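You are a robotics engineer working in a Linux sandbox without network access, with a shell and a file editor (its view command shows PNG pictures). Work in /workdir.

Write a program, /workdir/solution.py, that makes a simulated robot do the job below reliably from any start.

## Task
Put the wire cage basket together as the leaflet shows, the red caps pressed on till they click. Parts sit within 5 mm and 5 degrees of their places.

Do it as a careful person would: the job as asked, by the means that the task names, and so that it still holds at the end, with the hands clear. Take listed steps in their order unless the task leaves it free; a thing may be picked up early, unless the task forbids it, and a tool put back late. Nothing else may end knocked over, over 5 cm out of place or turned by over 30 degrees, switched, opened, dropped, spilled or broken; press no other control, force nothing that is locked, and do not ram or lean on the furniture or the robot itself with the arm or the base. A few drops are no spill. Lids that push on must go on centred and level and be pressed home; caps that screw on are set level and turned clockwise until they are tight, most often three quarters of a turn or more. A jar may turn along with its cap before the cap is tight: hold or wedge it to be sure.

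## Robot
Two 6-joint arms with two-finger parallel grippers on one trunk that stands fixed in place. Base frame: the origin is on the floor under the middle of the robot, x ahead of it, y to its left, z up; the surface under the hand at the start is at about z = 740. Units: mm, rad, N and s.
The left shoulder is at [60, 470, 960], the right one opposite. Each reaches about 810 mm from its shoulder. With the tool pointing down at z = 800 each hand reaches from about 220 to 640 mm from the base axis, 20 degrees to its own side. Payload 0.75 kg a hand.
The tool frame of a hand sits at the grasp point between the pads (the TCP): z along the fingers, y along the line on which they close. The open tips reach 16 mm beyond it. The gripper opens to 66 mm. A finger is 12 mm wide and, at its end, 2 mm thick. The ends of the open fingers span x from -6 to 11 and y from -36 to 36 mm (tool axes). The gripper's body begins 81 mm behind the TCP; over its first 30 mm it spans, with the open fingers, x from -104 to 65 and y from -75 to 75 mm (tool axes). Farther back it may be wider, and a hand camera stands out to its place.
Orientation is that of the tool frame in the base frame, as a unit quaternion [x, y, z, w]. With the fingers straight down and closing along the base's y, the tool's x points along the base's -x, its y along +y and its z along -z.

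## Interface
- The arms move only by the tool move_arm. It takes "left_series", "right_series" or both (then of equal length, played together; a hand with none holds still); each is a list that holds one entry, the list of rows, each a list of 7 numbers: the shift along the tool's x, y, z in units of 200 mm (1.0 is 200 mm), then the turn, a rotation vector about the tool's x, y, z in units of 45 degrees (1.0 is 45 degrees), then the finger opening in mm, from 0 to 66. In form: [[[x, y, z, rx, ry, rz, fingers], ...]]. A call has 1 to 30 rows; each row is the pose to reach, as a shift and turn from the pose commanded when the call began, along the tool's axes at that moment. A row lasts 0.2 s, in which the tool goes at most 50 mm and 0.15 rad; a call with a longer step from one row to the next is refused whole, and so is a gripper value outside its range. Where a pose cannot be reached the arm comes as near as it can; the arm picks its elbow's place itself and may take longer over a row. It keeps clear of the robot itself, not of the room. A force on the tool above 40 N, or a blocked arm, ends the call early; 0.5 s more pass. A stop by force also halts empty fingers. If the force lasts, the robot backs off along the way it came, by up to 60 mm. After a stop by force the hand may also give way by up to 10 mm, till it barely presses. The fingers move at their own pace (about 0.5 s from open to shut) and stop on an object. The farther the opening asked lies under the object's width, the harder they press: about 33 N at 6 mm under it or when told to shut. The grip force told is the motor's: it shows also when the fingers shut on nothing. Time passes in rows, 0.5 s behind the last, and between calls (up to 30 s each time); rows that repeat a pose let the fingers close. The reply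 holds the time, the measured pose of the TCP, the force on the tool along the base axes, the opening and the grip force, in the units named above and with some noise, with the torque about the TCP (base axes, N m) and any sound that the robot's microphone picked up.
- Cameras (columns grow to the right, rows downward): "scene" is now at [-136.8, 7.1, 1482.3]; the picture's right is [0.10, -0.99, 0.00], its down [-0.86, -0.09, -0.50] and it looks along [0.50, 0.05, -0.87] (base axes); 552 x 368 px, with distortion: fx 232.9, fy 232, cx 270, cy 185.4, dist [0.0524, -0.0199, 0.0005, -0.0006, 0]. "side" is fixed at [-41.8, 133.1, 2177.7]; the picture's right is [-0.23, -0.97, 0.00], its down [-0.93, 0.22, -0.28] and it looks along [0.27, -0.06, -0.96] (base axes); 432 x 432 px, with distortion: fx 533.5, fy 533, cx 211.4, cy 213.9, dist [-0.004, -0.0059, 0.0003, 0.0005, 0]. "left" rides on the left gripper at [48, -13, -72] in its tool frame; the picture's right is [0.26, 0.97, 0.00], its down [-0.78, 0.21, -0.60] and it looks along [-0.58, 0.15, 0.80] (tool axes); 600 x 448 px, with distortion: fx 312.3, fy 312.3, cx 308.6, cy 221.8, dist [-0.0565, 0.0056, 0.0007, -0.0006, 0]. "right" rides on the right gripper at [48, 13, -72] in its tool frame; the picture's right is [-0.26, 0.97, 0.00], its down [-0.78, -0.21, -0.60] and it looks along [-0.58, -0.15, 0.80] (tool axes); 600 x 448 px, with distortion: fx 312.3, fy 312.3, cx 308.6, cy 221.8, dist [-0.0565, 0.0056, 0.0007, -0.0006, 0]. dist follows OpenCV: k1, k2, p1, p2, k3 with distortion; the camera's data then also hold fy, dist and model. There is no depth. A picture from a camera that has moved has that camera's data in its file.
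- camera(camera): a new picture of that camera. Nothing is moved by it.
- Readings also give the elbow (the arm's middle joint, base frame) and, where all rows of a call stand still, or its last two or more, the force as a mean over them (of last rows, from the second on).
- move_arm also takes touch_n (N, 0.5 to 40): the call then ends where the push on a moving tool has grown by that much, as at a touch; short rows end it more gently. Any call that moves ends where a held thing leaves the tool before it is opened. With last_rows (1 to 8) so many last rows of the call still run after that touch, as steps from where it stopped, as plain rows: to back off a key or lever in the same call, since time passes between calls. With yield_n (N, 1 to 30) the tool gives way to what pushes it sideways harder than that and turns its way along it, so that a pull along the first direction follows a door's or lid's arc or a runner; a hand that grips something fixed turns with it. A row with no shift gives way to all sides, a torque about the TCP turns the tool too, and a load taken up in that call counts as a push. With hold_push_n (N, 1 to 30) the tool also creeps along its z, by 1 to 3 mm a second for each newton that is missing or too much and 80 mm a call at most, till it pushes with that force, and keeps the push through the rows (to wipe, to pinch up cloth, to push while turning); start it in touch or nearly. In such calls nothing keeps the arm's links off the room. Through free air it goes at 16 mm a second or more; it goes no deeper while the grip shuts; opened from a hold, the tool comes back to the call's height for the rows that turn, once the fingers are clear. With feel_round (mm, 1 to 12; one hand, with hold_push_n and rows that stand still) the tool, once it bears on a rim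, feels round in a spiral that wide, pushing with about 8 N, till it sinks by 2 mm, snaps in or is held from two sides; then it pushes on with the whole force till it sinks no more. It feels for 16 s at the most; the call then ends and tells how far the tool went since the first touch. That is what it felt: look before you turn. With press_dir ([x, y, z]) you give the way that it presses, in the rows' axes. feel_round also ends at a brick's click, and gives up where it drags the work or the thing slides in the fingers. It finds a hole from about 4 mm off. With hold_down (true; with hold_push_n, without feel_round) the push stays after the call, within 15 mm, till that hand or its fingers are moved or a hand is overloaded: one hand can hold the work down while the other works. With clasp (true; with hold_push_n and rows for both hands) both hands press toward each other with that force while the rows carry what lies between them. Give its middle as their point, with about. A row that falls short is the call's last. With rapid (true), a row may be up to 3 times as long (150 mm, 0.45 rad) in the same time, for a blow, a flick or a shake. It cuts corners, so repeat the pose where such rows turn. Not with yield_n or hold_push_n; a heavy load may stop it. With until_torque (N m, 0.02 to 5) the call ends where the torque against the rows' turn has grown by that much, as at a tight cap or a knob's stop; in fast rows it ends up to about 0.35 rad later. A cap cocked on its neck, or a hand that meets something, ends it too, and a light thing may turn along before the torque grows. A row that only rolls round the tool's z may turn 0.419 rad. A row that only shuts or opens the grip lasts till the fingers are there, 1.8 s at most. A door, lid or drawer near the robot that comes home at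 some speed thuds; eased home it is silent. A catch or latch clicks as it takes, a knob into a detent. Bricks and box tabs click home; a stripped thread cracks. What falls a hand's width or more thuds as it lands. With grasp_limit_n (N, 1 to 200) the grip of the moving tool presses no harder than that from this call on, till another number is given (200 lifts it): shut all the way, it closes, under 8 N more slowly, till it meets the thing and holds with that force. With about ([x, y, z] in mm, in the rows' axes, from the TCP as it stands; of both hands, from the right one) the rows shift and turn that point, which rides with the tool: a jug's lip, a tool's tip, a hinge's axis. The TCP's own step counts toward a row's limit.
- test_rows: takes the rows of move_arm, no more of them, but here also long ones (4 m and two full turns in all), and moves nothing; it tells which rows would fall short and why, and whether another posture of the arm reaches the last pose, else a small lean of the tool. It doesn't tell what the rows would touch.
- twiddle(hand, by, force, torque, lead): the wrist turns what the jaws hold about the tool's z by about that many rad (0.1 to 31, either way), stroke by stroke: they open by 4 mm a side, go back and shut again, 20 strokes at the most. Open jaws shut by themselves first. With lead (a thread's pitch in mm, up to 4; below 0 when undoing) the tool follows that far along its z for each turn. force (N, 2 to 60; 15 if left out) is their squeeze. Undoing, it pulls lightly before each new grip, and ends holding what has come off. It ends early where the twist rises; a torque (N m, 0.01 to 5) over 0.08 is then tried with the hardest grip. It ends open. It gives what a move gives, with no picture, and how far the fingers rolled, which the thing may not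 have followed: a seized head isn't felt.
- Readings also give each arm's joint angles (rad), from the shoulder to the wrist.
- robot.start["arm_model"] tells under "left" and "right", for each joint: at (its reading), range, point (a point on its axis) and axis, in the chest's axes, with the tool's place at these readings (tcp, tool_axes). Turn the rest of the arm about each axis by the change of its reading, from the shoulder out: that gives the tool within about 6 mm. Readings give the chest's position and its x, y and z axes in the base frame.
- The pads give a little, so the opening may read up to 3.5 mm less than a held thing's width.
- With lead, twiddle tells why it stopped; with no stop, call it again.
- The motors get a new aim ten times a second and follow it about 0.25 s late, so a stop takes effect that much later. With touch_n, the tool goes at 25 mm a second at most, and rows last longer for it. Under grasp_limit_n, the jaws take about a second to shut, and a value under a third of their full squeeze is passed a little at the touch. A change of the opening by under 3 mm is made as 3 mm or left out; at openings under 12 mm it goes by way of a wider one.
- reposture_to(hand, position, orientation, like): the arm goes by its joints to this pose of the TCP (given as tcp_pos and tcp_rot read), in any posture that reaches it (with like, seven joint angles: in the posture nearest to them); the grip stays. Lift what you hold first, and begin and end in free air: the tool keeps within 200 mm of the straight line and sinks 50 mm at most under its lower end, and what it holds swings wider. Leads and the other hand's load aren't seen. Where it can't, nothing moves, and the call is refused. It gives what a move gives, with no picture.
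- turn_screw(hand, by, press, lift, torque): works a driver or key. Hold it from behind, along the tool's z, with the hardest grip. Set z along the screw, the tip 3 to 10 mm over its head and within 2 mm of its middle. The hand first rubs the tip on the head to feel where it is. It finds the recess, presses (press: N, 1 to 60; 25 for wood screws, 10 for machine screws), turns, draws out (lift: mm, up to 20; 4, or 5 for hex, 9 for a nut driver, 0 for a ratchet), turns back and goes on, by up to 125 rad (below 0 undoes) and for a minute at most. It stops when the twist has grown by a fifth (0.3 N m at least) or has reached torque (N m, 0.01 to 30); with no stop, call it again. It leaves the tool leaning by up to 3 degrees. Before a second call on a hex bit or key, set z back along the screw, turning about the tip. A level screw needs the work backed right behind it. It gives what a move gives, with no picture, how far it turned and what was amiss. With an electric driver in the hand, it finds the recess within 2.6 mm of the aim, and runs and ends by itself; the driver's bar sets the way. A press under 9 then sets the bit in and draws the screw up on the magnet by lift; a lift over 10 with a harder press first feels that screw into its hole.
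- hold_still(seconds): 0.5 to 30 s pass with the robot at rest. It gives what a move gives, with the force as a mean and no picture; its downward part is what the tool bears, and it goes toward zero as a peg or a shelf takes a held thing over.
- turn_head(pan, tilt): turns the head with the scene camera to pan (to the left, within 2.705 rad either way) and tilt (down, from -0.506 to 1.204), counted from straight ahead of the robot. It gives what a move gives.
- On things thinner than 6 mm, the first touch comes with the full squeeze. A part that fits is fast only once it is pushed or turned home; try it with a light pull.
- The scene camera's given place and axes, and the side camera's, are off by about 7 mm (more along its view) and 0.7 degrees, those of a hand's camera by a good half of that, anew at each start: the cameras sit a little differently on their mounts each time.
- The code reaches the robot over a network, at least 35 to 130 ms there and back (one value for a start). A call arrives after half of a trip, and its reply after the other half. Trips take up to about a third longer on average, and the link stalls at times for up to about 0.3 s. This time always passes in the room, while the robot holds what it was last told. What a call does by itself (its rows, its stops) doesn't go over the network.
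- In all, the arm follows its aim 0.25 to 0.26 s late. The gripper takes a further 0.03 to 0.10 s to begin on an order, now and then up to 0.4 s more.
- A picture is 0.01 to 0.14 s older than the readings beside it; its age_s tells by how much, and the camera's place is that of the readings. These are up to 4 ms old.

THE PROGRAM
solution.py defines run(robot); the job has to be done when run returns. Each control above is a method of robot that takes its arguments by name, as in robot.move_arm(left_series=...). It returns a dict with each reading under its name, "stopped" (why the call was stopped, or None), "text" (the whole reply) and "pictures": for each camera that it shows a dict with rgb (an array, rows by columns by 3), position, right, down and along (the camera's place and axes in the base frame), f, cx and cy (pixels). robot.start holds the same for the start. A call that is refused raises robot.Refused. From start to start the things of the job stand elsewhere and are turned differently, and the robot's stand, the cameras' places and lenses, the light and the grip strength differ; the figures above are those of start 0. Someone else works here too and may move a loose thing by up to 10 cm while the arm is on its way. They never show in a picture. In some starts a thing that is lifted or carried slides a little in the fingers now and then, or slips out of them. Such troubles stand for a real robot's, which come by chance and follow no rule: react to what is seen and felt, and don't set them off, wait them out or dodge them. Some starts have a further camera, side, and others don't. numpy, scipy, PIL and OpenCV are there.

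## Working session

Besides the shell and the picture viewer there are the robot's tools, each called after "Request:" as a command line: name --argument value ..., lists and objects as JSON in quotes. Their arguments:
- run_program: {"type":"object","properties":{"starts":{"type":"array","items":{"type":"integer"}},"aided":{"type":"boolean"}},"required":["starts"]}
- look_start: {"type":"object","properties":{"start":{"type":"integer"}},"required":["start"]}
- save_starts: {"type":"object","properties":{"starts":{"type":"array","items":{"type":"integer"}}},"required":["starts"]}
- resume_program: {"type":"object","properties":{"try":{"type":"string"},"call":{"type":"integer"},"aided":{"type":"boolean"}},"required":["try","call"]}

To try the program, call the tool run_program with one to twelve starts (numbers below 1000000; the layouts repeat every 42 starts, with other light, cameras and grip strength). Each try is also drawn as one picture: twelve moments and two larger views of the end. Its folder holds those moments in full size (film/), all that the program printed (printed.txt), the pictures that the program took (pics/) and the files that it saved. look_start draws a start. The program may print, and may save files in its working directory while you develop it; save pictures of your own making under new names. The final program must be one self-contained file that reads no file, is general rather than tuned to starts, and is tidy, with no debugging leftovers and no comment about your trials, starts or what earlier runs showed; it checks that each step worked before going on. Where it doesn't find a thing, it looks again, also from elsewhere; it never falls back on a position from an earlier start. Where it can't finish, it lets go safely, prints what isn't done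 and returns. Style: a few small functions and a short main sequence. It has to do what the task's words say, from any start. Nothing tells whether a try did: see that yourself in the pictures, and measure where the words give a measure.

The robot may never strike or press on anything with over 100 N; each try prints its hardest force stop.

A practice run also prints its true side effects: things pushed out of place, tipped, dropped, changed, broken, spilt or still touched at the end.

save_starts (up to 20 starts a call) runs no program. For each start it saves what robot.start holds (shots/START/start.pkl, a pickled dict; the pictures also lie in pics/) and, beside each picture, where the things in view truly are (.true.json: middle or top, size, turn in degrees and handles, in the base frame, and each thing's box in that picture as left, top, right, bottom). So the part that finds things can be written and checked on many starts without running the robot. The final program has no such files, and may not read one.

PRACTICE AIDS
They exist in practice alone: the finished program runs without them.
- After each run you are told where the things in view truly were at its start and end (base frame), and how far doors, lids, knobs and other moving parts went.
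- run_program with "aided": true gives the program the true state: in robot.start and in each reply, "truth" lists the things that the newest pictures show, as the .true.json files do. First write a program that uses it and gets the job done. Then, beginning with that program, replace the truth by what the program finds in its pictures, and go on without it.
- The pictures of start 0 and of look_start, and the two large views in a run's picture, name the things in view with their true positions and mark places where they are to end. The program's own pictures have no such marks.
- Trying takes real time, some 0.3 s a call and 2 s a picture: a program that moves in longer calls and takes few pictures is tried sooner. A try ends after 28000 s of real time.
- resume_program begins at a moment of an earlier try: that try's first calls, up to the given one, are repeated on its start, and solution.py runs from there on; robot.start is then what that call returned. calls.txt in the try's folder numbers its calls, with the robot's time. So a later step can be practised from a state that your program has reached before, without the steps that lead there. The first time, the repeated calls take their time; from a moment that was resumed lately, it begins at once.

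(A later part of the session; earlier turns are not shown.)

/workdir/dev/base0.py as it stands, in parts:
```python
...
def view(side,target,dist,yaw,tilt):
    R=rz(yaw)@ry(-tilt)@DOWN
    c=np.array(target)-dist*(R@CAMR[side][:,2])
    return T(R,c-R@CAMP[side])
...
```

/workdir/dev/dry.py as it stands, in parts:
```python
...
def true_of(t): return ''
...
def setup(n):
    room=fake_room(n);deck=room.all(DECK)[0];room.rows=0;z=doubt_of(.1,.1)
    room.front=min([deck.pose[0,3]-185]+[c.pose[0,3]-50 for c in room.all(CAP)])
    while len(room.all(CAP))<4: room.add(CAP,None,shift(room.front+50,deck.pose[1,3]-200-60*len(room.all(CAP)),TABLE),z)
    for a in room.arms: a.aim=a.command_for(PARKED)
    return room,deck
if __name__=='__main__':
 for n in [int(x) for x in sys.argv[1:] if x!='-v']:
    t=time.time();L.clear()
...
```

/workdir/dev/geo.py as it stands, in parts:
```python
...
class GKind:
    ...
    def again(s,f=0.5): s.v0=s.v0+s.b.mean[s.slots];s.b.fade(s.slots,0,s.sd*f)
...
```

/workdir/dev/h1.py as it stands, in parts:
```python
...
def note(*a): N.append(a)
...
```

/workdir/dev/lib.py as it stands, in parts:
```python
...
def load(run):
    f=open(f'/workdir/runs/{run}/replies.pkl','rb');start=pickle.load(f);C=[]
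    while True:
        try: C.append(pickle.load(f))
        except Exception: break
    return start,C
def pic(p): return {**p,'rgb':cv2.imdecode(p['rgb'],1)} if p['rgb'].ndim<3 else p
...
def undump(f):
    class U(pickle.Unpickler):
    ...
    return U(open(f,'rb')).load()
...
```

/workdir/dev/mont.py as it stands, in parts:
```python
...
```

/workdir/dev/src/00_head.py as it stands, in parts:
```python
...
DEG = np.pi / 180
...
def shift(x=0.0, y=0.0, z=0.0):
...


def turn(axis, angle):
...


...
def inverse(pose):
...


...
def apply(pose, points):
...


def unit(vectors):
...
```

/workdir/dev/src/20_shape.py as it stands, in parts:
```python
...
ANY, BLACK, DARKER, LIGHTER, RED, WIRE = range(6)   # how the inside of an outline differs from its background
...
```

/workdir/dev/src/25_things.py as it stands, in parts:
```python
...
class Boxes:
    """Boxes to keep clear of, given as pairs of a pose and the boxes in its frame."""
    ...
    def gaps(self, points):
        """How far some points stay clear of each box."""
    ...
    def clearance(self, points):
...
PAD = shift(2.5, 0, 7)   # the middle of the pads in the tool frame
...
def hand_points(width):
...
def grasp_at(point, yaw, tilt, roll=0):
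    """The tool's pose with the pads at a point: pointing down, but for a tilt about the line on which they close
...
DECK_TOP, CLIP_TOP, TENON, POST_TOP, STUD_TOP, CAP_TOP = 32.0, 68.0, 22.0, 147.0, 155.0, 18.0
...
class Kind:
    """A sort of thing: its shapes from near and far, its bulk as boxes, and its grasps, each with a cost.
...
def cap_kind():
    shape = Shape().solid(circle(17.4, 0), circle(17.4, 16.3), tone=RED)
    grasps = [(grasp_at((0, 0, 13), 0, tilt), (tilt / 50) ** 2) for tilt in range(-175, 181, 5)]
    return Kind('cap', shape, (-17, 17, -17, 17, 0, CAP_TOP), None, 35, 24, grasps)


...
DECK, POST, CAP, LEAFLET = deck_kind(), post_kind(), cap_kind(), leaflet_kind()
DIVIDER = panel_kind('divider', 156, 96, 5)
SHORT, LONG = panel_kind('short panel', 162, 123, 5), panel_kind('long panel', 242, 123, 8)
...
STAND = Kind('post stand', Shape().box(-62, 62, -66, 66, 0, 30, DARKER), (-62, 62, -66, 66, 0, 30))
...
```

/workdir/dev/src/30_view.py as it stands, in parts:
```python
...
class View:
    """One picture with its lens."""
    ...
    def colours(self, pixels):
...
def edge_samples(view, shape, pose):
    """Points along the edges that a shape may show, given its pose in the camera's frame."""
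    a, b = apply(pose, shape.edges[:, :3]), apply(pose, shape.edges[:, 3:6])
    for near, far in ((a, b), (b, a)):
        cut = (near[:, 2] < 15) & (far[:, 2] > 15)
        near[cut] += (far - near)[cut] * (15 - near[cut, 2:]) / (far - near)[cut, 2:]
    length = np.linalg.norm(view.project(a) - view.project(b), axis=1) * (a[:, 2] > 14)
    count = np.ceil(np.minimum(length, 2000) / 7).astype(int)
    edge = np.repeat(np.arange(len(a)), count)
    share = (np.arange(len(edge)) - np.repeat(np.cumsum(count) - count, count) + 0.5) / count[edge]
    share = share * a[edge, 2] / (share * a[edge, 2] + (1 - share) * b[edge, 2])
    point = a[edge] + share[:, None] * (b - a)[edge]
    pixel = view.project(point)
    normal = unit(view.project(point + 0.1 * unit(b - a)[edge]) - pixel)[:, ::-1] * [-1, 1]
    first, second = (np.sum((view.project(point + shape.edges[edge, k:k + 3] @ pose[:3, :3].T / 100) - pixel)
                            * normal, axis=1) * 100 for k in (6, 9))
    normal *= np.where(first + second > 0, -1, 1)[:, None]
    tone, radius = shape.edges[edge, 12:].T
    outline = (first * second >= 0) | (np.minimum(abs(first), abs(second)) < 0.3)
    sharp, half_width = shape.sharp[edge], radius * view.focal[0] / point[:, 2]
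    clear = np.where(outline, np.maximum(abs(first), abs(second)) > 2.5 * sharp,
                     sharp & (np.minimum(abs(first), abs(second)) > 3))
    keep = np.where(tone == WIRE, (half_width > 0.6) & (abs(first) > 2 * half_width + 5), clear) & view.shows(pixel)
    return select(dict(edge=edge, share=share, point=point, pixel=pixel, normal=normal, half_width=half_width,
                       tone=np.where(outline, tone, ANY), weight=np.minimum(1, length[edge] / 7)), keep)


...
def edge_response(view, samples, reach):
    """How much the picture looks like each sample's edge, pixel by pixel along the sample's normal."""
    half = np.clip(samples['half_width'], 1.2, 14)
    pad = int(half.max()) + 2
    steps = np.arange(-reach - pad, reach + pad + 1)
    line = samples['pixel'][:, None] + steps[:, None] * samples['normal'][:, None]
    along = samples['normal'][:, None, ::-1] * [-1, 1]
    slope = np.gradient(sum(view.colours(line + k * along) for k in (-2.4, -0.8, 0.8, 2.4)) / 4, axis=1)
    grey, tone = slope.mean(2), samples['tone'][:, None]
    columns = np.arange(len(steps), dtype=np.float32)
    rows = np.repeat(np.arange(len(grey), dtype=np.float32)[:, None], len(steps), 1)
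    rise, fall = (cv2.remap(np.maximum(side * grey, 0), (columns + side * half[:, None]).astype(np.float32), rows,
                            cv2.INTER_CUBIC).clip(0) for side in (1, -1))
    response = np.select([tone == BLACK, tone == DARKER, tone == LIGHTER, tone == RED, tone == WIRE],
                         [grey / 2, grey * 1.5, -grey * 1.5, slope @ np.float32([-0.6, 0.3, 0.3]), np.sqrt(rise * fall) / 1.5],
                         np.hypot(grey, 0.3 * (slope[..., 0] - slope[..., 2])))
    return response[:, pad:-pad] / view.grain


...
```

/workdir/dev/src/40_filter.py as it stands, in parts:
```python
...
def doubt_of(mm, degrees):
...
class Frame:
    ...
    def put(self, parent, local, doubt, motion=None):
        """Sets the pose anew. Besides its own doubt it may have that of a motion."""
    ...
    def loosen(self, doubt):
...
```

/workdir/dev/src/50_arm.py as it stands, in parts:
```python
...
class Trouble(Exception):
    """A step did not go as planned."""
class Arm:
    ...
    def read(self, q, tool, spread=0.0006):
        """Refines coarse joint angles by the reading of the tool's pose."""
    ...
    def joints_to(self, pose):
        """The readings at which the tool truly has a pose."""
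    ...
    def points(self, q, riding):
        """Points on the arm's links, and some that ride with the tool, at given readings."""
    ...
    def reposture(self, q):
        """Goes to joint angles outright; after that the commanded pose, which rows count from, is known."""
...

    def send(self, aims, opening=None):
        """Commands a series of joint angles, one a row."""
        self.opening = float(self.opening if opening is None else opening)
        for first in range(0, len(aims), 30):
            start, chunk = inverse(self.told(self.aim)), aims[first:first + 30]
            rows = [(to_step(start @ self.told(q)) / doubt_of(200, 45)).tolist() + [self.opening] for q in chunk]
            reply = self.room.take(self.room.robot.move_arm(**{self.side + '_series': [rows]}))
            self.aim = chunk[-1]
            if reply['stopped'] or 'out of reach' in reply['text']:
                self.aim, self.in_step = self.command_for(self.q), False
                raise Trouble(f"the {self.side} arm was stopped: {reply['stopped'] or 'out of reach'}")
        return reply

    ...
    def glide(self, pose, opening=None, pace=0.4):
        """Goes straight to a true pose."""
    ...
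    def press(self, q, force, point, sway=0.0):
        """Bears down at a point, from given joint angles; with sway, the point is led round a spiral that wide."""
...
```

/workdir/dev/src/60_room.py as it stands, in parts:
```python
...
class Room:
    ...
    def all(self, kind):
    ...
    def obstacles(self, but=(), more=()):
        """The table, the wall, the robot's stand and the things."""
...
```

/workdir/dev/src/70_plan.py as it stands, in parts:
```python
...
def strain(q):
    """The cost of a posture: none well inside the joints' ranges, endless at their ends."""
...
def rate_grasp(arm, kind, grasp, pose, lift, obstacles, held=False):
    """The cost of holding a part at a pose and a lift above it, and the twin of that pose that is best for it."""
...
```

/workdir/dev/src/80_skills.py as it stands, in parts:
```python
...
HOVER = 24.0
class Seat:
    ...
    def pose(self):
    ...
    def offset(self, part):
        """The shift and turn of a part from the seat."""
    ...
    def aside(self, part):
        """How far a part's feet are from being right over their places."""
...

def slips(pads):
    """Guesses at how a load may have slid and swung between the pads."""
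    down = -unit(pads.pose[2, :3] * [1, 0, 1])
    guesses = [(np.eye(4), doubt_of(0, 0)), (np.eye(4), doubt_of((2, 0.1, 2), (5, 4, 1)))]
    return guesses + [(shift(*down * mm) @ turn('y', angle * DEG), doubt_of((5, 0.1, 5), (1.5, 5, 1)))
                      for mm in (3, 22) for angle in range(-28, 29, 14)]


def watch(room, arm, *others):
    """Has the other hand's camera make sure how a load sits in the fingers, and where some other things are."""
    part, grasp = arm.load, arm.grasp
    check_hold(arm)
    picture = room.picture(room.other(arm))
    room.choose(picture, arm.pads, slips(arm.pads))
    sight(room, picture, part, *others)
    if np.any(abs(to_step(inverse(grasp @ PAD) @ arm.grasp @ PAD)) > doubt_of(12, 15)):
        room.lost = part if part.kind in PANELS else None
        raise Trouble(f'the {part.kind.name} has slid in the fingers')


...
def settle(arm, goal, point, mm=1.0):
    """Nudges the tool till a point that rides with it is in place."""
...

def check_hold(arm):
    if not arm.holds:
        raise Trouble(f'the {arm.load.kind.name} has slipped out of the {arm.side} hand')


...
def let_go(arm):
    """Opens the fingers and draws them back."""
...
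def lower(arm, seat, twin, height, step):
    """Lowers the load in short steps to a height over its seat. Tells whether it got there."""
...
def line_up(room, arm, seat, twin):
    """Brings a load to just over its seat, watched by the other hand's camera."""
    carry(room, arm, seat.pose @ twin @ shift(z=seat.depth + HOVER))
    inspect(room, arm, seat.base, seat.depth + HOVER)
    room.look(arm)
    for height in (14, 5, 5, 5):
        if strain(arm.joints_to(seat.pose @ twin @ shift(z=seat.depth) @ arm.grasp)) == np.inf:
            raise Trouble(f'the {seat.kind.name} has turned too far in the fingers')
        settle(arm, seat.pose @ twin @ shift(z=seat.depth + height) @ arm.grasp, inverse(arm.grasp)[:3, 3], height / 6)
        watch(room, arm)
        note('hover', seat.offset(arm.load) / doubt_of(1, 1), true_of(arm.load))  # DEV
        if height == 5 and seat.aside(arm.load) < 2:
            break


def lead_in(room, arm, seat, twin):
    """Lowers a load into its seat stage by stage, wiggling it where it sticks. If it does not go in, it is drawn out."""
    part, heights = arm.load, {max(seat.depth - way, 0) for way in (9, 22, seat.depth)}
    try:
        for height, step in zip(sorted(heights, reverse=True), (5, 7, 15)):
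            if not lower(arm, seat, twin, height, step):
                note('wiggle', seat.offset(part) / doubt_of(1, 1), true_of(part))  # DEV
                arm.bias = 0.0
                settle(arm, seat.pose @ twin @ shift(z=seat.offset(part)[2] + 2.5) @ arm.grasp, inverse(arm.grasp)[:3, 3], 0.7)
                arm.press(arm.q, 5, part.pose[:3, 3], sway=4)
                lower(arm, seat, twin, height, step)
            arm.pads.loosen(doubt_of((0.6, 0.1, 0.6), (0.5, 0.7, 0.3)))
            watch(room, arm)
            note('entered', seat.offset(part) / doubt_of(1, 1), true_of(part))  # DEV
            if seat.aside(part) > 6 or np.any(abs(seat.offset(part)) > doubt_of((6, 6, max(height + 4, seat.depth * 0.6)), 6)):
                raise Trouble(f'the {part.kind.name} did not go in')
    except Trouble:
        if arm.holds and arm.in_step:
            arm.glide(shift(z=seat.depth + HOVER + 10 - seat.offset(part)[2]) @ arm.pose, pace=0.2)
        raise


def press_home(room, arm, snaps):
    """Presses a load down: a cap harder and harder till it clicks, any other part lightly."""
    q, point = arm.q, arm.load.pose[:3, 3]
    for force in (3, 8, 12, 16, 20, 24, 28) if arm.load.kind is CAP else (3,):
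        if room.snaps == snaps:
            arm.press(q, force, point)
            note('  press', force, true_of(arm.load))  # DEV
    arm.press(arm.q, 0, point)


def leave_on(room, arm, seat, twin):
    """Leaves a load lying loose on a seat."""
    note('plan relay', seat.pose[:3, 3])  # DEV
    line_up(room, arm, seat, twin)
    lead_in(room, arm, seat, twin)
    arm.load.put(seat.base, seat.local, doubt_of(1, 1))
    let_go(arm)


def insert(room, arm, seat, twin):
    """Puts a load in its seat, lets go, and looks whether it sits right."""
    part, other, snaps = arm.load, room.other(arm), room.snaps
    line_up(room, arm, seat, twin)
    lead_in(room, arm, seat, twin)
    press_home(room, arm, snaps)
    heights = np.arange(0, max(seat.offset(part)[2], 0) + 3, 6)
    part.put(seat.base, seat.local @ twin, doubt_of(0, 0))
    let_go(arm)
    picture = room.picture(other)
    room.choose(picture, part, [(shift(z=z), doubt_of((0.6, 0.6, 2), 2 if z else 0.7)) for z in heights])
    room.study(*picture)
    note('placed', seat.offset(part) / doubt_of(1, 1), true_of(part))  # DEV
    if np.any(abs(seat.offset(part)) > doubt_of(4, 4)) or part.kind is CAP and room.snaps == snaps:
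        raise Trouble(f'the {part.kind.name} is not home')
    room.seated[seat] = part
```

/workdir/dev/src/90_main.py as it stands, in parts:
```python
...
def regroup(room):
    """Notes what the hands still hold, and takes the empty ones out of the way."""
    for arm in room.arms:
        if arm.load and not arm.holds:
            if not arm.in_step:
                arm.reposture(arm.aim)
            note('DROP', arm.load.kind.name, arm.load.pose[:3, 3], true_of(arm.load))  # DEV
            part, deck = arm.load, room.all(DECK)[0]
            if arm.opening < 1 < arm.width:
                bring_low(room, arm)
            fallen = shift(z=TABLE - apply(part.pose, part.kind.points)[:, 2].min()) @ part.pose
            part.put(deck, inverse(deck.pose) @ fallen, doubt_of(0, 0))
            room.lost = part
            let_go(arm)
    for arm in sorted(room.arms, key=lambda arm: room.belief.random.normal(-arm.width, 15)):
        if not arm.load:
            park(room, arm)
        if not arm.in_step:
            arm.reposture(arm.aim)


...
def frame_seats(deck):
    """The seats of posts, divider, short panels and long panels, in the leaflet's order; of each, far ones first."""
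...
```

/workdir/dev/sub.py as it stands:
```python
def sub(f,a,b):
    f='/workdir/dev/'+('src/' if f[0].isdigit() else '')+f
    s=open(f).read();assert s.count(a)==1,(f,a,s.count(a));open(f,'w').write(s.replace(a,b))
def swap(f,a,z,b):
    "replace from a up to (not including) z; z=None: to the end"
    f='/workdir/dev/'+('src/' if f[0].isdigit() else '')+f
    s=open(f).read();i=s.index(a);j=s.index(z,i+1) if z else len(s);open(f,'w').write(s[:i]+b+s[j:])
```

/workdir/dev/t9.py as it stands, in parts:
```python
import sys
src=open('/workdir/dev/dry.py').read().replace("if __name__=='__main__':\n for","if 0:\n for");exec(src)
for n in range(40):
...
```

```bash
cd /workdir/dev; export OMP_NUM_THREADS=1 OPENBLAS_NUM_THREADS=1; cat > t10.py <<'E'
exec(open('/workdir/dev/lib.py').read())
np.set_printoptions(precision=2)
for f in sys.argv[1:]:
    (room,parts,puts),truth=undump(f);p=parts[0];arm=room.arms[1];ob=room.obstacles([p]);print(arm.errors,arm.base.pose[:3,3])
    for k,(g,price) in enumerate(CAP.grasps):
        if not 30<abs(-175+5*k)<85: continue
        T=p.pose@CAP.twins@g;Q=arm.joints_to(np.array([shift(z=50)@T,T,T@shift(z=-55)]));j=Q[1,:,2].argmax()
        print(-175+5*k,Q[1,j],strain(Q[:,j]),[ (lambda G:(int(G.argmin()),round(float(G.min()))))(ob.gaps(arm.points(Q[i,j],hand_points(55)))) for i in(1,2)])
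print(pickle.load(open('/workdir/shots/0/start.pkl','rb'))['arm_model']['right']['range'])
E
python3 t10.py ../runs/019_start38/noplan0545.pkl ../runs/020_start10/noplan0625.pkl
```

```text
[-0.   -0.    0.01 -0.01 -0.01  0.  ] [  60.13 -471.31  959.91]
-80 [ 0.26  1.26  1.09 -3.04  0.62 -0.07] [inf inf inf] [(0, -84), (0, -75)]
-75 [ 0.26  1.22  1.1  -3.02  0.5  -0.08] [inf inf inf] [(0, -73), (0, -59)]
-70 [ 0.26  1.18  1.1  -2.99  0.38 -0.11] [inf inf inf] [(0, -62), (0, -43)]
-65 [ 0.26  1.16  1.08 -2.93  0.25 -0.17] [inf inf inf] [(0, -50), (0, -27)]
-60 [ 0.26  1.15  1.04 -2.71  0.12 -0.39] [inf inf inf] [(0, -37), (0, -10)]
-55 [ 0.26  1.14  0.99 -0.71  0.07 -2.4 ] [inf inf inf] [(0, -24), (17, -8)]
-50 [ 0.26  1.15  0.91 -0.17  0.22 -2.93] [inf inf inf] [(19, -18), (17, -6)]
-45 [ 0.26  1.18  0.81 -0.08  0.38 -3.02] [inf inf inf] [(19, -23), (19, 0)]
-40 [ 0.26  1.23  0.66 -0.04  0.56 -3.06] [inf inf inf] [(19, -19), (19, -2)]
-35 [ 0.25  1.33  0.41 -0.02  0.8  -3.08] [inf inf inf] [(19, -18), (20, -3)]
35 [ 0.25  1.43  0.19 -0.02  0.91  0.05] [ inf  inf 0.29] [(19, -22), (20, -8)]
40 [ 0.26  1.25  0.61 -0.04  0.6   0.08] [6.89  inf 0.21] [(19, -21), (20, -3)]
45 [ 0.26  1.19  0.77 -0.08  0.4   0.11] [1.24 9.33 6.25] [(19, -15), (19, -1)]
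50 [ 0.26  1.16  0.89 -0.16  0.24  0.19] [5.1 inf inf] [(19, -19), (19, 1)]
55 [ 0.26  1.14  0.97 -0.55  0.09  0.59] [inf inf inf] [(19, -18), (19, 0)]
60 [ 0.26  1.14  1.03 -2.65  0.11  2.69] [inf inf inf] [(18, -14), (17, -5)]
65 [ 0.26  1.16  1.07 -2.92  0.24  2.96] [inf inf inf] [(18, -18), (17, -12)]
70 [ 0.26  1.18  1.1  -2.99  0.37  3.03] [inf inf inf] [(0, -20), (17, -12)]
75 [ 0.26  1.21  1.1  -3.02  0.49  3.06] [inf inf inf] [(0, -29), (0, -15)]
80 [ 0.26  1.24  1.09 -3.04  0.61  3.07] [inf inf inf] [(0, -37), (0, -28)]
[-0.01  0.    0.    0.02  0.01 -0.05] [  60.24 -471.12  960.52]
-80 [0.22 1.22 1.17 3.12 0.64 0.05] [inf inf inf] [(0, -84), (0, -75)]
-75 [0.22 1.18 1.19 3.12 0.53 0.05] [inf inf inf] [(0, -73), (0, -59)]
-70 [0.22 1.15 1.18 3.11 0.41 0.05] [inf inf inf] [(0, -62), (0, -43)]
-65 [0.22 1.12 1.17 3.11 0.28 0.06] [inf inf inf] [(0, -50), (0, -27)]
-60 [0.22 1.11 1.14 3.11 0.14 0.06] [inf inf inf] [(0, -37), (0, -10)]
-55 [ 0.22  1.1   1.09  2.89 -0.    0.28] [inf inf inf] [(0, -24), (17, -4)]
-50 [ 0.22  1.1   1.02 -0.01  0.14  3.18] [inf inf inf] [(17, -14), (17, -4)]
-45 [ 0.22  1.12  0.93 -0.02  0.3   3.19] [inf inf inf] [(17, -13), (17, 11)]
-40 [ 0.22  1.16  0.81 -0.02  0.47  3.19] [inf inf inf] [(17, -14), (17, 14)]
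-35 [ 0.22  1.22  0.65 -0.02  0.66  3.19] [inf inf inf] [(17, -1), (17, 17)]
35 [ 0.22  1.24  0.58 -0.02  0.69  0.05] [8.19  inf 0.  ] [(0, 2), (17, 17)]
40 [ 0.22  1.17  0.77 -0.02  0.49  0.05] [0.94 6.21 1.28] [(17, 0), (17, 14)]
45 [ 0.22  1.13  0.9  -0.02  0.32  0.05] [1.38 6.47  inf] [(17, -5), (17, 11)]
50 [ 0.22  1.11  1.   -0.01  0.16  0.04] [inf inf inf] [(17, -14), (17, 8)]
55 [ 0.22  1.1   1.07  0.14  0.   -0.11] [inf inf inf] [(17, -14), (17, 5)]
60 [ 0.22  1.1   1.12  3.11  0.13 -3.08] [inf inf inf] [(17, -13), (17, -5)]
65 [ 0.22  1.12  1.16  3.11  0.27 -3.08] [inf inf inf] [(17, -14), (17, -13)]
70 [ 0.22  1.14  1.18  3.11  0.4  -3.09] [inf inf inf] [(0, -20), (17, -14)]
75 [ 0.22  1.17  1.19  3.12  0.52 -3.09] [inf inf inf] [(0, -29), (0, -15)]
80 [ 0.22  1.21  1.18  3.12  0.64 -3.09] [inf inf inf] [(0, -37), (0, -28)]
[[-3.05433, 3.05433], [-1.81514, 1.22173], [0.0, 0.0], [0.03491, 3.10669], [-3.05433, 3.05433], [-1.8326, 2.19911], [-3.05433, 3.05433]]
```

```bash
cd /workdir/dev; export OMP_NUM_THREADS=1 OPENBLAS_NUM_THREADS=1; cat > t11.py <<'E'
"how often is a cap, jittered about the real ones, not graspable"
import sys
src=open('/workdir/dev/dry.py').read().replace("if __name__=='__main__':\n for","if 0:\n for");exec(src)
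rnd=np.random.default_rng(0);bad=[];tot=0;gaps=[]
R=[]
for n in range(40):
    room,deck=setup(n);S=frame_seats(deck)
    for s,p in zip(S,room.all(POST)+room.all(DIVIDER)+room.all(SHORT)+room.all(LONG)): p.put(deck,s.local,doubt_of(0,0))
    caps=room.all(CAP);room.things=[t for t in room.things if t.kind is not CAP];ob=room.obstacles()
    G=lambda p,room=room:[Boxes([(t.pose,t.kind.bulk)]).clearance([p+[0,0,5]]) for k in(DECK,STAND,LEAFLET) for t in room.all(k)]
    if len(G(caps[0].pose[:3,3]))==3: gaps+=[G(c.pose[:3,3]) for c in caps];R.append((n,room,caps,ob,G))
lo=np.min(gaps,0);print('least gaps',lo)
for n,room,caps,ob,G in R:
    for c in caps:
        for k in range(5):
            p=c.pose[:3,3]+np.r_[rnd.uniform(-20,20,2),0]*(k>0)
            if np.any(G(p)<lo) or min(np.hypot(*(p-a.shoulder)[:2]) for a in room.arms)>728: continue
            tot+=1
            if not any(rate_grasp(a,CAP,g,shift(*p),50,ob)[1] is not None for g,pr in sorted(CAP.grasps,key=lambda e:e[1]) for a in room.arms[::-1]): bad.append((n,p[:2].round().tolist(),int(np.hypot(*(p-room.arms[1].shoulder)[:2])),np.round(G(p)).tolist()))
print(tot,len(bad));print(*bad,sep='\n')
E
time python3 t11.py
```

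```text
least gaps [37.  35.2 37. ]
761 4
(4, [282.0, -146.0], 393, [38.0, 161.0, 317.0])
(10, [758.0, -324.0], 713, [139.0, 49.0, 84.0])
(10, [766.0, -321.0], 721, [137.0, 56.0, 81.0])
(10, [767.0, -323.0], 722, [139.0, 58.0, 84.0])
real	0m11.071s
user	0m10.519s
sys	0m0.332s
```

```bash
cd /workdir/dev; export OMP_NUM_THREADS=1 OPENBLAS_NUM_THREADS=1; cat > /tmp/e.py <<'E'
from sub import *
sub('25_things.py','''    return Kind('cap', shape, (-17, 17, -17, 17, 0, CAP_TOP), None, 35, 24, grasps)''','''    grasps += [(grasp_at((0, 0, 13), 0, side * tilt) @ shift(z=-4), 6) for side in (-1, 1) for tilt in range(12, 55, 3)]
    return Kind('cap', shape, (-17, 17, -17, 17, 0, CAP_TOP), None, 35, 48, grasps)''')
E
PYTHONPATH=. python3 /tmp/e.py; sed -i 's/range(5)/range(25)/' t11.py; time python3 t11.py
```

```text
least gaps [37.  35.2 37. ]
3709 5
(4, [282.0, -143.0], 395, [38.0, 164.0, 317.0])
(4, [283.0, -144.0], 395, [37.0, 163.0, 316.0])
(10, [772.0, -329.0], 726, [145.0, 64.0, 89.0])
(10, [765.0, -308.0], 723, [124.0, 53.0, 68.0])
(10, [769.0, -318.0], 725, [134.0, 59.0, 79.0])
real	1m32.858s
user	1m32.288s
sys	0m0.375s
```

```bash
cd /workdir/dev; export OMP_NUM_THREADS=1 OPENBLAS_NUM_THREADS=1; cat > t12.py <<'E'
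"colour ratio of cap pixels vs the rest, per run"
exec(open('/workdir/dev/lib.py').read())
for d in sorted(glob.glob('/workdir/runs/020*')):
    s,C=load(d.split('/')[-1]);H={}
    for c,kw,r in C[-150:]:
        if c=='camera' and not isinstance(r,str):
            im=View(pic(r['pictures'][kw['camera']])).image;k=im[...,0]>45;x=(1-im[...,1]/(im[...,0]+1))[k]
            H[kw['camera']]=H.get(kw['camera'],0)+np.histogram(x,np.arange(.1,.81,.05))[0]
    print(d[-7:],*[k[0]+str((v*100/v[4:].sum()).astype(int).clip(0,99)) for k,v in sorted(H.items())])
E
python3 t12.py
```

```text
start10 l[99 48 99 28  7  6  7  9 18 34 15  1  0  0] r[28 33 99 99 12  5  6 11 24 21 14  4  0  0] s[99 99 99 99 82  6  1  1  2  3  1  0  0  0]
start11 l[44 56 72 12  4  5  7 11 15 17 21 15  1  0] r[69 27 75 39  4  3  5  9 18 30 18  7  1  0] s[99 99 99 99 28  9 11 10 17 21  1  0  0  0]
start13 l[66 83 53 99 17  3  4  6 11 20 22 12  0  0] r[57 34 80 72 10  4  5 11 22 27 11  5  0  0] s[99 99 99 99 59 10  3  3  5 12  5  0  0  0]
start19 l[99 99 42 68  9  5  5  7 12 28 20  9  0  0] r[78 72 78 99 13  4  4 10 25 25 12  2  0  0] s[99 99 99 99 83  4  1  1  2  4  2  0  0  0]
start24 l[33 99 27 82 26  5  3  5  8 17 18 11  3  0] r[65 33 99 66  7  4  5 11 29 29  9  2  0  0] s[99 99 99 99 75  7  2  2  3  4  3  0  0  0]
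start25 l[99 99 53 43  7  4  6  8 13 22 23  9  2  0] r[41 70 48 83 15  3  4  9 25 21 15  3  0  0] s[99 99 99 99 68  6  4  3  6  8  2  0  0  0]
start30 l[99 74 76 91  9  3  3  6 11 34 19 10  1  0] r[40 32 60 99 12  3  5  9 19 27 15  5  0  0] s[99 99 99 99 31  7  7  8 15 24  4  0  0  0]
start33 l[99 57 68 55  8  5  6  9 16 26 14 10  2  0] r[61 76 99 36  5  5  8 12 25 30 10  0  0  0] s[99 99 99 99 38  9  7  9 15 18  1  0  0  0]
start35 l[99 24 59 12  3  4  5  9 18 21 18 17  1  0] r[32 24 82 22  3  4  6 12 30 25 13  3  0  0] s[90 99 99 99 75  6  1  1  3  7  3  0  0  0]
start36 l[65 31 99 34  5  5  5  8 13 23 23 14  0  0] r[89 85 83 78 18  3  4  7 13 27 19  4  0  0] s[99 99 99 99 24  9  8 11 23 20  2  0  0  0]
```

```bash
cd /workdir/dev; export OMP_NUM_THREADS=1 OPENBLAS_NUM_THREADS=1; cat > /tmp/e.py <<'E'
from sub import *
sub('30_view.py',"tone=np.where(outline, tone, ANY), weight","tone=np.where(outline, tone, ANY), red=tone == RED, weight")
sub('30_view.py','''    slope = np.gradient(sum(view.colours(line + k * along) for k in (-2.4, -0.8, 0.8, 2.4)) / 4, axis=1)
''','''    colours = sum(view.colours(line + k * along) for k in (-2.4, -0.8, 0.8, 2.4)) / 4
    slope, red_inside = np.gradient(colours, axis=1), np.roll(7 - 10 * colours[..., 1] / (colours[..., 0] + 1), 3, axis=1)
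''')
sub('30_view.py','''    return response[:, pad:-pad] / view.grain''','''    response[samples['red']] *= red_inside[samples['red']].clip(0, 1)
    return response[:, pad:-pad] / view.grain''')
swap('80_skills.py','def slips','def watch','''def slips(arm):
    """Guesses at how a load has slid and swung between the pads: not at all, a little, back again, or downward."""
    def in_grip(motion):
        part = Boxes([(pads.on_parent @ motion @ arm.load.on_parent, arm.load.kind.bulk)])
        return part.clearance(apply(PAD, [(0, 0, 0), (0, 0, 9)])) < 3

    pads, still = arm.pads, np.eye(4)
    down, slight = -unit(pads.pose[2, :3] * [1, 0, 1]), doubt_of((2, 0.1, 2), (5, 4, 1))
    slides = [shift(*down * mm) @ turn('y', angle * DEG) for mm in (3, 22) for angle in range(-28, 29, 14)]
    guesses = [(still, doubt_of(0, 0)), (still, slight), (inverse(pads.on_parent) @ PAD, slight)]
    return guesses + [(slide, doubt_of((5, 0.1, 5), (1.5, 5, 1))) for slide in slides if in_grip(slide)]


''')
sub('80_skills.py','slips(arm.pads)','slips(arm)')
swap('80_skills.py','def lead_in','    heights = np.arange','''def lead_in(room, arm, seat, twin):
    """Lowers a load into its seat stage by stage, wiggling it where it sticks."""
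    part, heights = arm.load, {max(seat.depth - way, 0) for way in (9, 22, seat.depth)}
    for height, step in zip(sorted(heights, reverse=True), (5, 7, 15)):
        if not lower(arm, seat, twin, height, step):
            note('wiggle', seat.offset(part) / doubt_of(1, 1), true_of(part))  # DEV
            arm.bias = 0.0
            hover(arm, seat.pose @ twin, seat.offset(part)[2] + 2.5, 0.7)
            arm.press(arm.q, 5, part.pose[:3, 3], sway=4)
            lower(arm, seat, twin, height, step)
        arm.pads.loosen(doubt_of((0.6, 0.1, 0.6), (0.5, 0.7, 0.3)))
        watch(room, arm)
        note('entered', seat.offset(part) / doubt_of(1, 1), true_of(part))  # DEV
        if seat.aside(part) > 6 or np.any(abs(seat.offset(part)) > doubt_of((6, 6, max(height + 4, seat.depth * 0.6)), 6)):
            raise Trouble(f'the {part.kind.name} did not go in')


def press_home(room, arm, snaps):
    """Presses a load down: a cap harder and harder till it clicks, any other part lightly."""
    q, point, is_cap = arm.q, arm.load.pose[:3, 3], arm.load.kind is CAP
    for force in (3, 8, 12, 16, 20, 24, 28) if is_cap else (3,):
        if room.snaps == snaps:
            arm.press(q, force, point)
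            note('  press', force, true_of(arm.load))  # DEV
    arm.press(arm.q, 0, point)
    if is_cap and room.snaps == snaps:
        raise Trouble('the cap did not click')


def put_in(room, arm, seat, twin, press):
    """Brings a load into a seat. If it does not go in, it is drawn out again."""
    snaps = room.snaps
    line_up(room, arm, seat, twin)
    try:
        lead_in(room, arm, seat, twin)
        if press:
            press_home(room, arm, snaps)
    except Trouble:
        if seat.kind is CAP and room.snaps > snaps:
            return
        if arm.holds:
            arm.get_in_step()
            arm.glide(shift(z=seat.depth + HOVER + 10 - seat.offset(arm.load)[2]) @ arm.pose, pace=0.2)
        raise


def leave_on(room, arm, seat, twin):
    """Leaves a load lying loose on a seat."""
    note('plan relay', seat.pose[:3, 3])  # DEV
    put_in(room, arm, seat, twin, press=False)
    arm.load.put(seat.base, seat.local, doubt_of(1, 1))
    let_go(arm)


def insert(room, arm, seat, twin):
    """Puts a load in its seat, lets go, and looks whether it sits right."""
    part, other = arm.load, room.other(arm)
    put_in(room, arm, seat, twin, press=True)
''')
sub('80_skills.py'," or part.kind is CAP and room.snaps == snaps:",":")
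sub('80_skills.py','''        settle(arm, seat.pose @ twin @ shift(z=seat.depth + height) @ arm.grasp, inverse(arm.grasp)[:3, 3], height / 6)
''','''        hover(arm, seat.pose @ twin, seat.depth + height, height / 6)
''')
sub('80_skills.py','''def check_hold''','''def hover(arm, pose, height, mm):
    """Nudges a load till its foot is a height over a pose."""
    settle(arm, pose @ shift(z=height) @ arm.grasp, inverse(arm.grasp)[:3, 3], mm)


def check_hold''')
sub('50_arm.py','''    def send(self''','''    def get_in_step(self):
        """After a stop, makes the commanded pose known again."""
        if not self.in_step:
            self.reposture(self.aim)

    def send(self''')
sub('90_main.py','''            if not arm.in_step:
                arm.reposture(arm.aim)
''','''            arm.get_in_step()
''')
sub('90_main.py','''        if not arm.in_step:
            arm.reposture(arm.aim)
''','''        arm.get_in_step()
''')
E
PYTHONPATH=. python3 /tmp/e.py; for r in ../runs/020*/log.txt; do grep -A1 "heard: snap" $r | grep -v "snap\|^--" | awk '{printf "%s%s ",$3,($3=="press"?$4:"")}'; echo; done
```

```text
press12 press12 press12 press16 
press12 press12 press16 press12 
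press12 press16 press12 press12 
press12 press12 press12 press12 
press8 press12 press12 press12 
press12 press12 press8 press12 
press12 press12 press12 press12 
press12 press12 press12 press12 
press12 press12 press12 press12 
press12 press12 press12 press16 
```

```bash
cd /workdir/dev; ls; wc -l src/*
```

```text
base0.py
build.py
c1.py
d1.py
dbg.py
dry.py
e1.py
ex10.py
ex11.py
ex2.py
ex3.py
ex4.py
ex5.py
ex6.py
ex7.py
ex8.py
ex9.py
f1.py
f2.py
fill_layouts.py
findtest.py
g2.py
g3.py
geo.py
h1.py
hooks.py
j1.py
j2.py
j3.py
j4.py
j5.py
j6.py
k1.py
layouts.pkl
layouts.py
lg.sh
lib.py
m1.py
m2.py
mont.py
old
plantest.py
poses.pkl
r1.py
reach.py
replay.py
s1.py
s2.py
src
sub.py
t1.py
t10.py
t11.py
t12.py
t2.py
t3.py
t4.py
t5.py
t6.py
t7.py
t8.py
t9.py
topv.py
   63 src/00_head.py
   39 src/10_kin.py
   62 src/20_shape.py
  191 src/25_things.py
  124 src/30_view.py
  146 src/40_filter.py
  190 src/50_arm.py
  109 src/60_room.py
   55 src/65_find.py
   84 src/68_route.py
  176 src/70_plan.py
   81 src/75_survey.py
  144 src/78_hunt.py
  292 src/80_skills.py
  134 src/90_main.py
 1890 total
```

```bash
cd /workdir/dev; export OMP_NUM_THREADS=1 OPENBLAS_NUM_THREADS=1; cat build.py; cat dry.py | head -120
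```

```text
import sys,glob,re
mode=sys.argv[1];extra=sys.argv[2:]
s=''.join(open(f).read() for f in sorted(glob.glob('/workdir/dev/src/*.py')))
if mode=='final':
    s=''.join(l for l in s.splitlines(True) if not l.rstrip().endswith('# DEV')).rstrip()+'\n'
else:
    for f in extra: s+='\n'+open(f).read()
    s+='\n'+open('/workdir/dev/hooks.py').read()
compile(s,'solution.py','exec')
open('/workdir/solution.py','w').write(s);print(len(s.splitlines()),'lines')
"""dry run of all planning: python3 dry.py [-v] layouts"""
exec(open('/workdir/dev/plantest.py').read().split("if __name__")[0])
truths=lambda n:pickle.load(open('/workdir/dev/layouts.pkl','rb'))[n]
V='-v' in sys.argv;L=[]
def describe(g):
    p=(g@PAD)[:3,3];return f"{p[0]:.0f},{p[2]:.0f}/{np.arccos(-g[2,2].clip(-1,1))/DEG:.0f}"
def true_of(t): return ''
def note(*a):
    if V and a[0][0]!=' ' and a[0] not in('hover','entered','placed','gripped'): print(*a)
    if a[0]=='plan': L.append(f" {a[1][0]}{a[2]:.0f}{'w' if abs(int(a[4].split(',')[0]))>30 else '^' if ',125' in a[4] else ''}")
    if a[0]=='plan handover': L.append('H')
    if a[0]=='few gazes': L.append(f'(g{a[1]})')
    if a[0]=='  tilt' and a[1]>33: L.append(f'/{a[1]}')
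    if a[0]=='  pull': L.append('<')
    if a[0]=='plan relay': L.append('R')
    if a[0]=='tight route': L.append(f'(t{a[2][0]:.0f})')
    if a[0]=='TROUBLE': L.append(f'[{a[1]}]');raise KeyError
def send(s,aims,opening=None):
    s.opening=float(s.opening if opening is None else opening);s.aim=aims[-1];s.bias=0;c=s.command_for(s.aim);s.q=s.q+np.sign(d:=2*s.aim-c-s.q)*(abs(d)-(s.command_for(s.aim,1)-c)).clip(0);s.width=s.opening or KIND.width;s.room.rows+=len(aims)+3
Arm.send=send;Arm.reposture=lambda *a:None
def press(s,*a,**k): s.room.snaps+=1
Arm.press=press
Room.picture=lambda s,a=None:(None,None);Room.study=lambda s,*a:{t:(99,1) for t in s.things};Room.choose=lambda *a:None;Room.take=lambda *a:None
Fake.hold_still=lambda *a,**k:None;Fake.Refused=OSError
def loose_parts(room,kind,n): P=[p for p in room.all(kind) if p not in room.seated.values()];return [p for p in P if kind is CAP and p.parent] or P
def setup(n):
    room=fake_room(n);deck=room.all(DECK)[0];room.rows=0;z=doubt_of(.1,.1)
    room.front=min([deck.pose[0,3]-185]+[c.pose[0,3]-50 for c in room.all(CAP)])
    while len(room.all(CAP))<4: room.add(CAP,None,shift(room.front+50,deck.pose[1,3]-200-60*len(room.all(CAP)),TABLE),z)
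    for a in room.arms: a.aim=a.command_for(PARKED)
    return room,deck
if __name__=='__main__':
 for n in [int(x) for x in sys.argv[1:] if x!='-v']:
    t=time.time();L.clear()
    try:
        room,deck=setup(n);survey=lambda r:deck;KIND=DECK;get_ready(room)
        for seat in frame_seats(deck): KIND=seat.kind;fill(room,seat)
        for seat in cap_seats(room.all(POST)): KIND=CAP;fill(room,seat)
    except (KeyError,IndexError) as e: L.append(repr(e))
    print(n,''.join(L),f'| {room.rows/5:.0f}s cpu{time.time()-t:.0f}',flush=True)
```

```bash
cd /workdir/dev; export OMP_NUM_THREADS=1 OPENBLAS_NUM_THREADS=1; (python3 dry.py 11 > /tmp/d11.txt 2>&1 &) ; python3 dry.py 38; sleep 5; cat /tmp/d11.txt
```

```text
38  p7H p2^ p0 p0 d2 s0 s7H l8w l2 c10 c9 c9 c19 | 705s cpu77
11  p7H p0(t6) p1 p0 d2 s0 s7H l5w l2 c9 c20 c9 c7 | 692s cpu77
```

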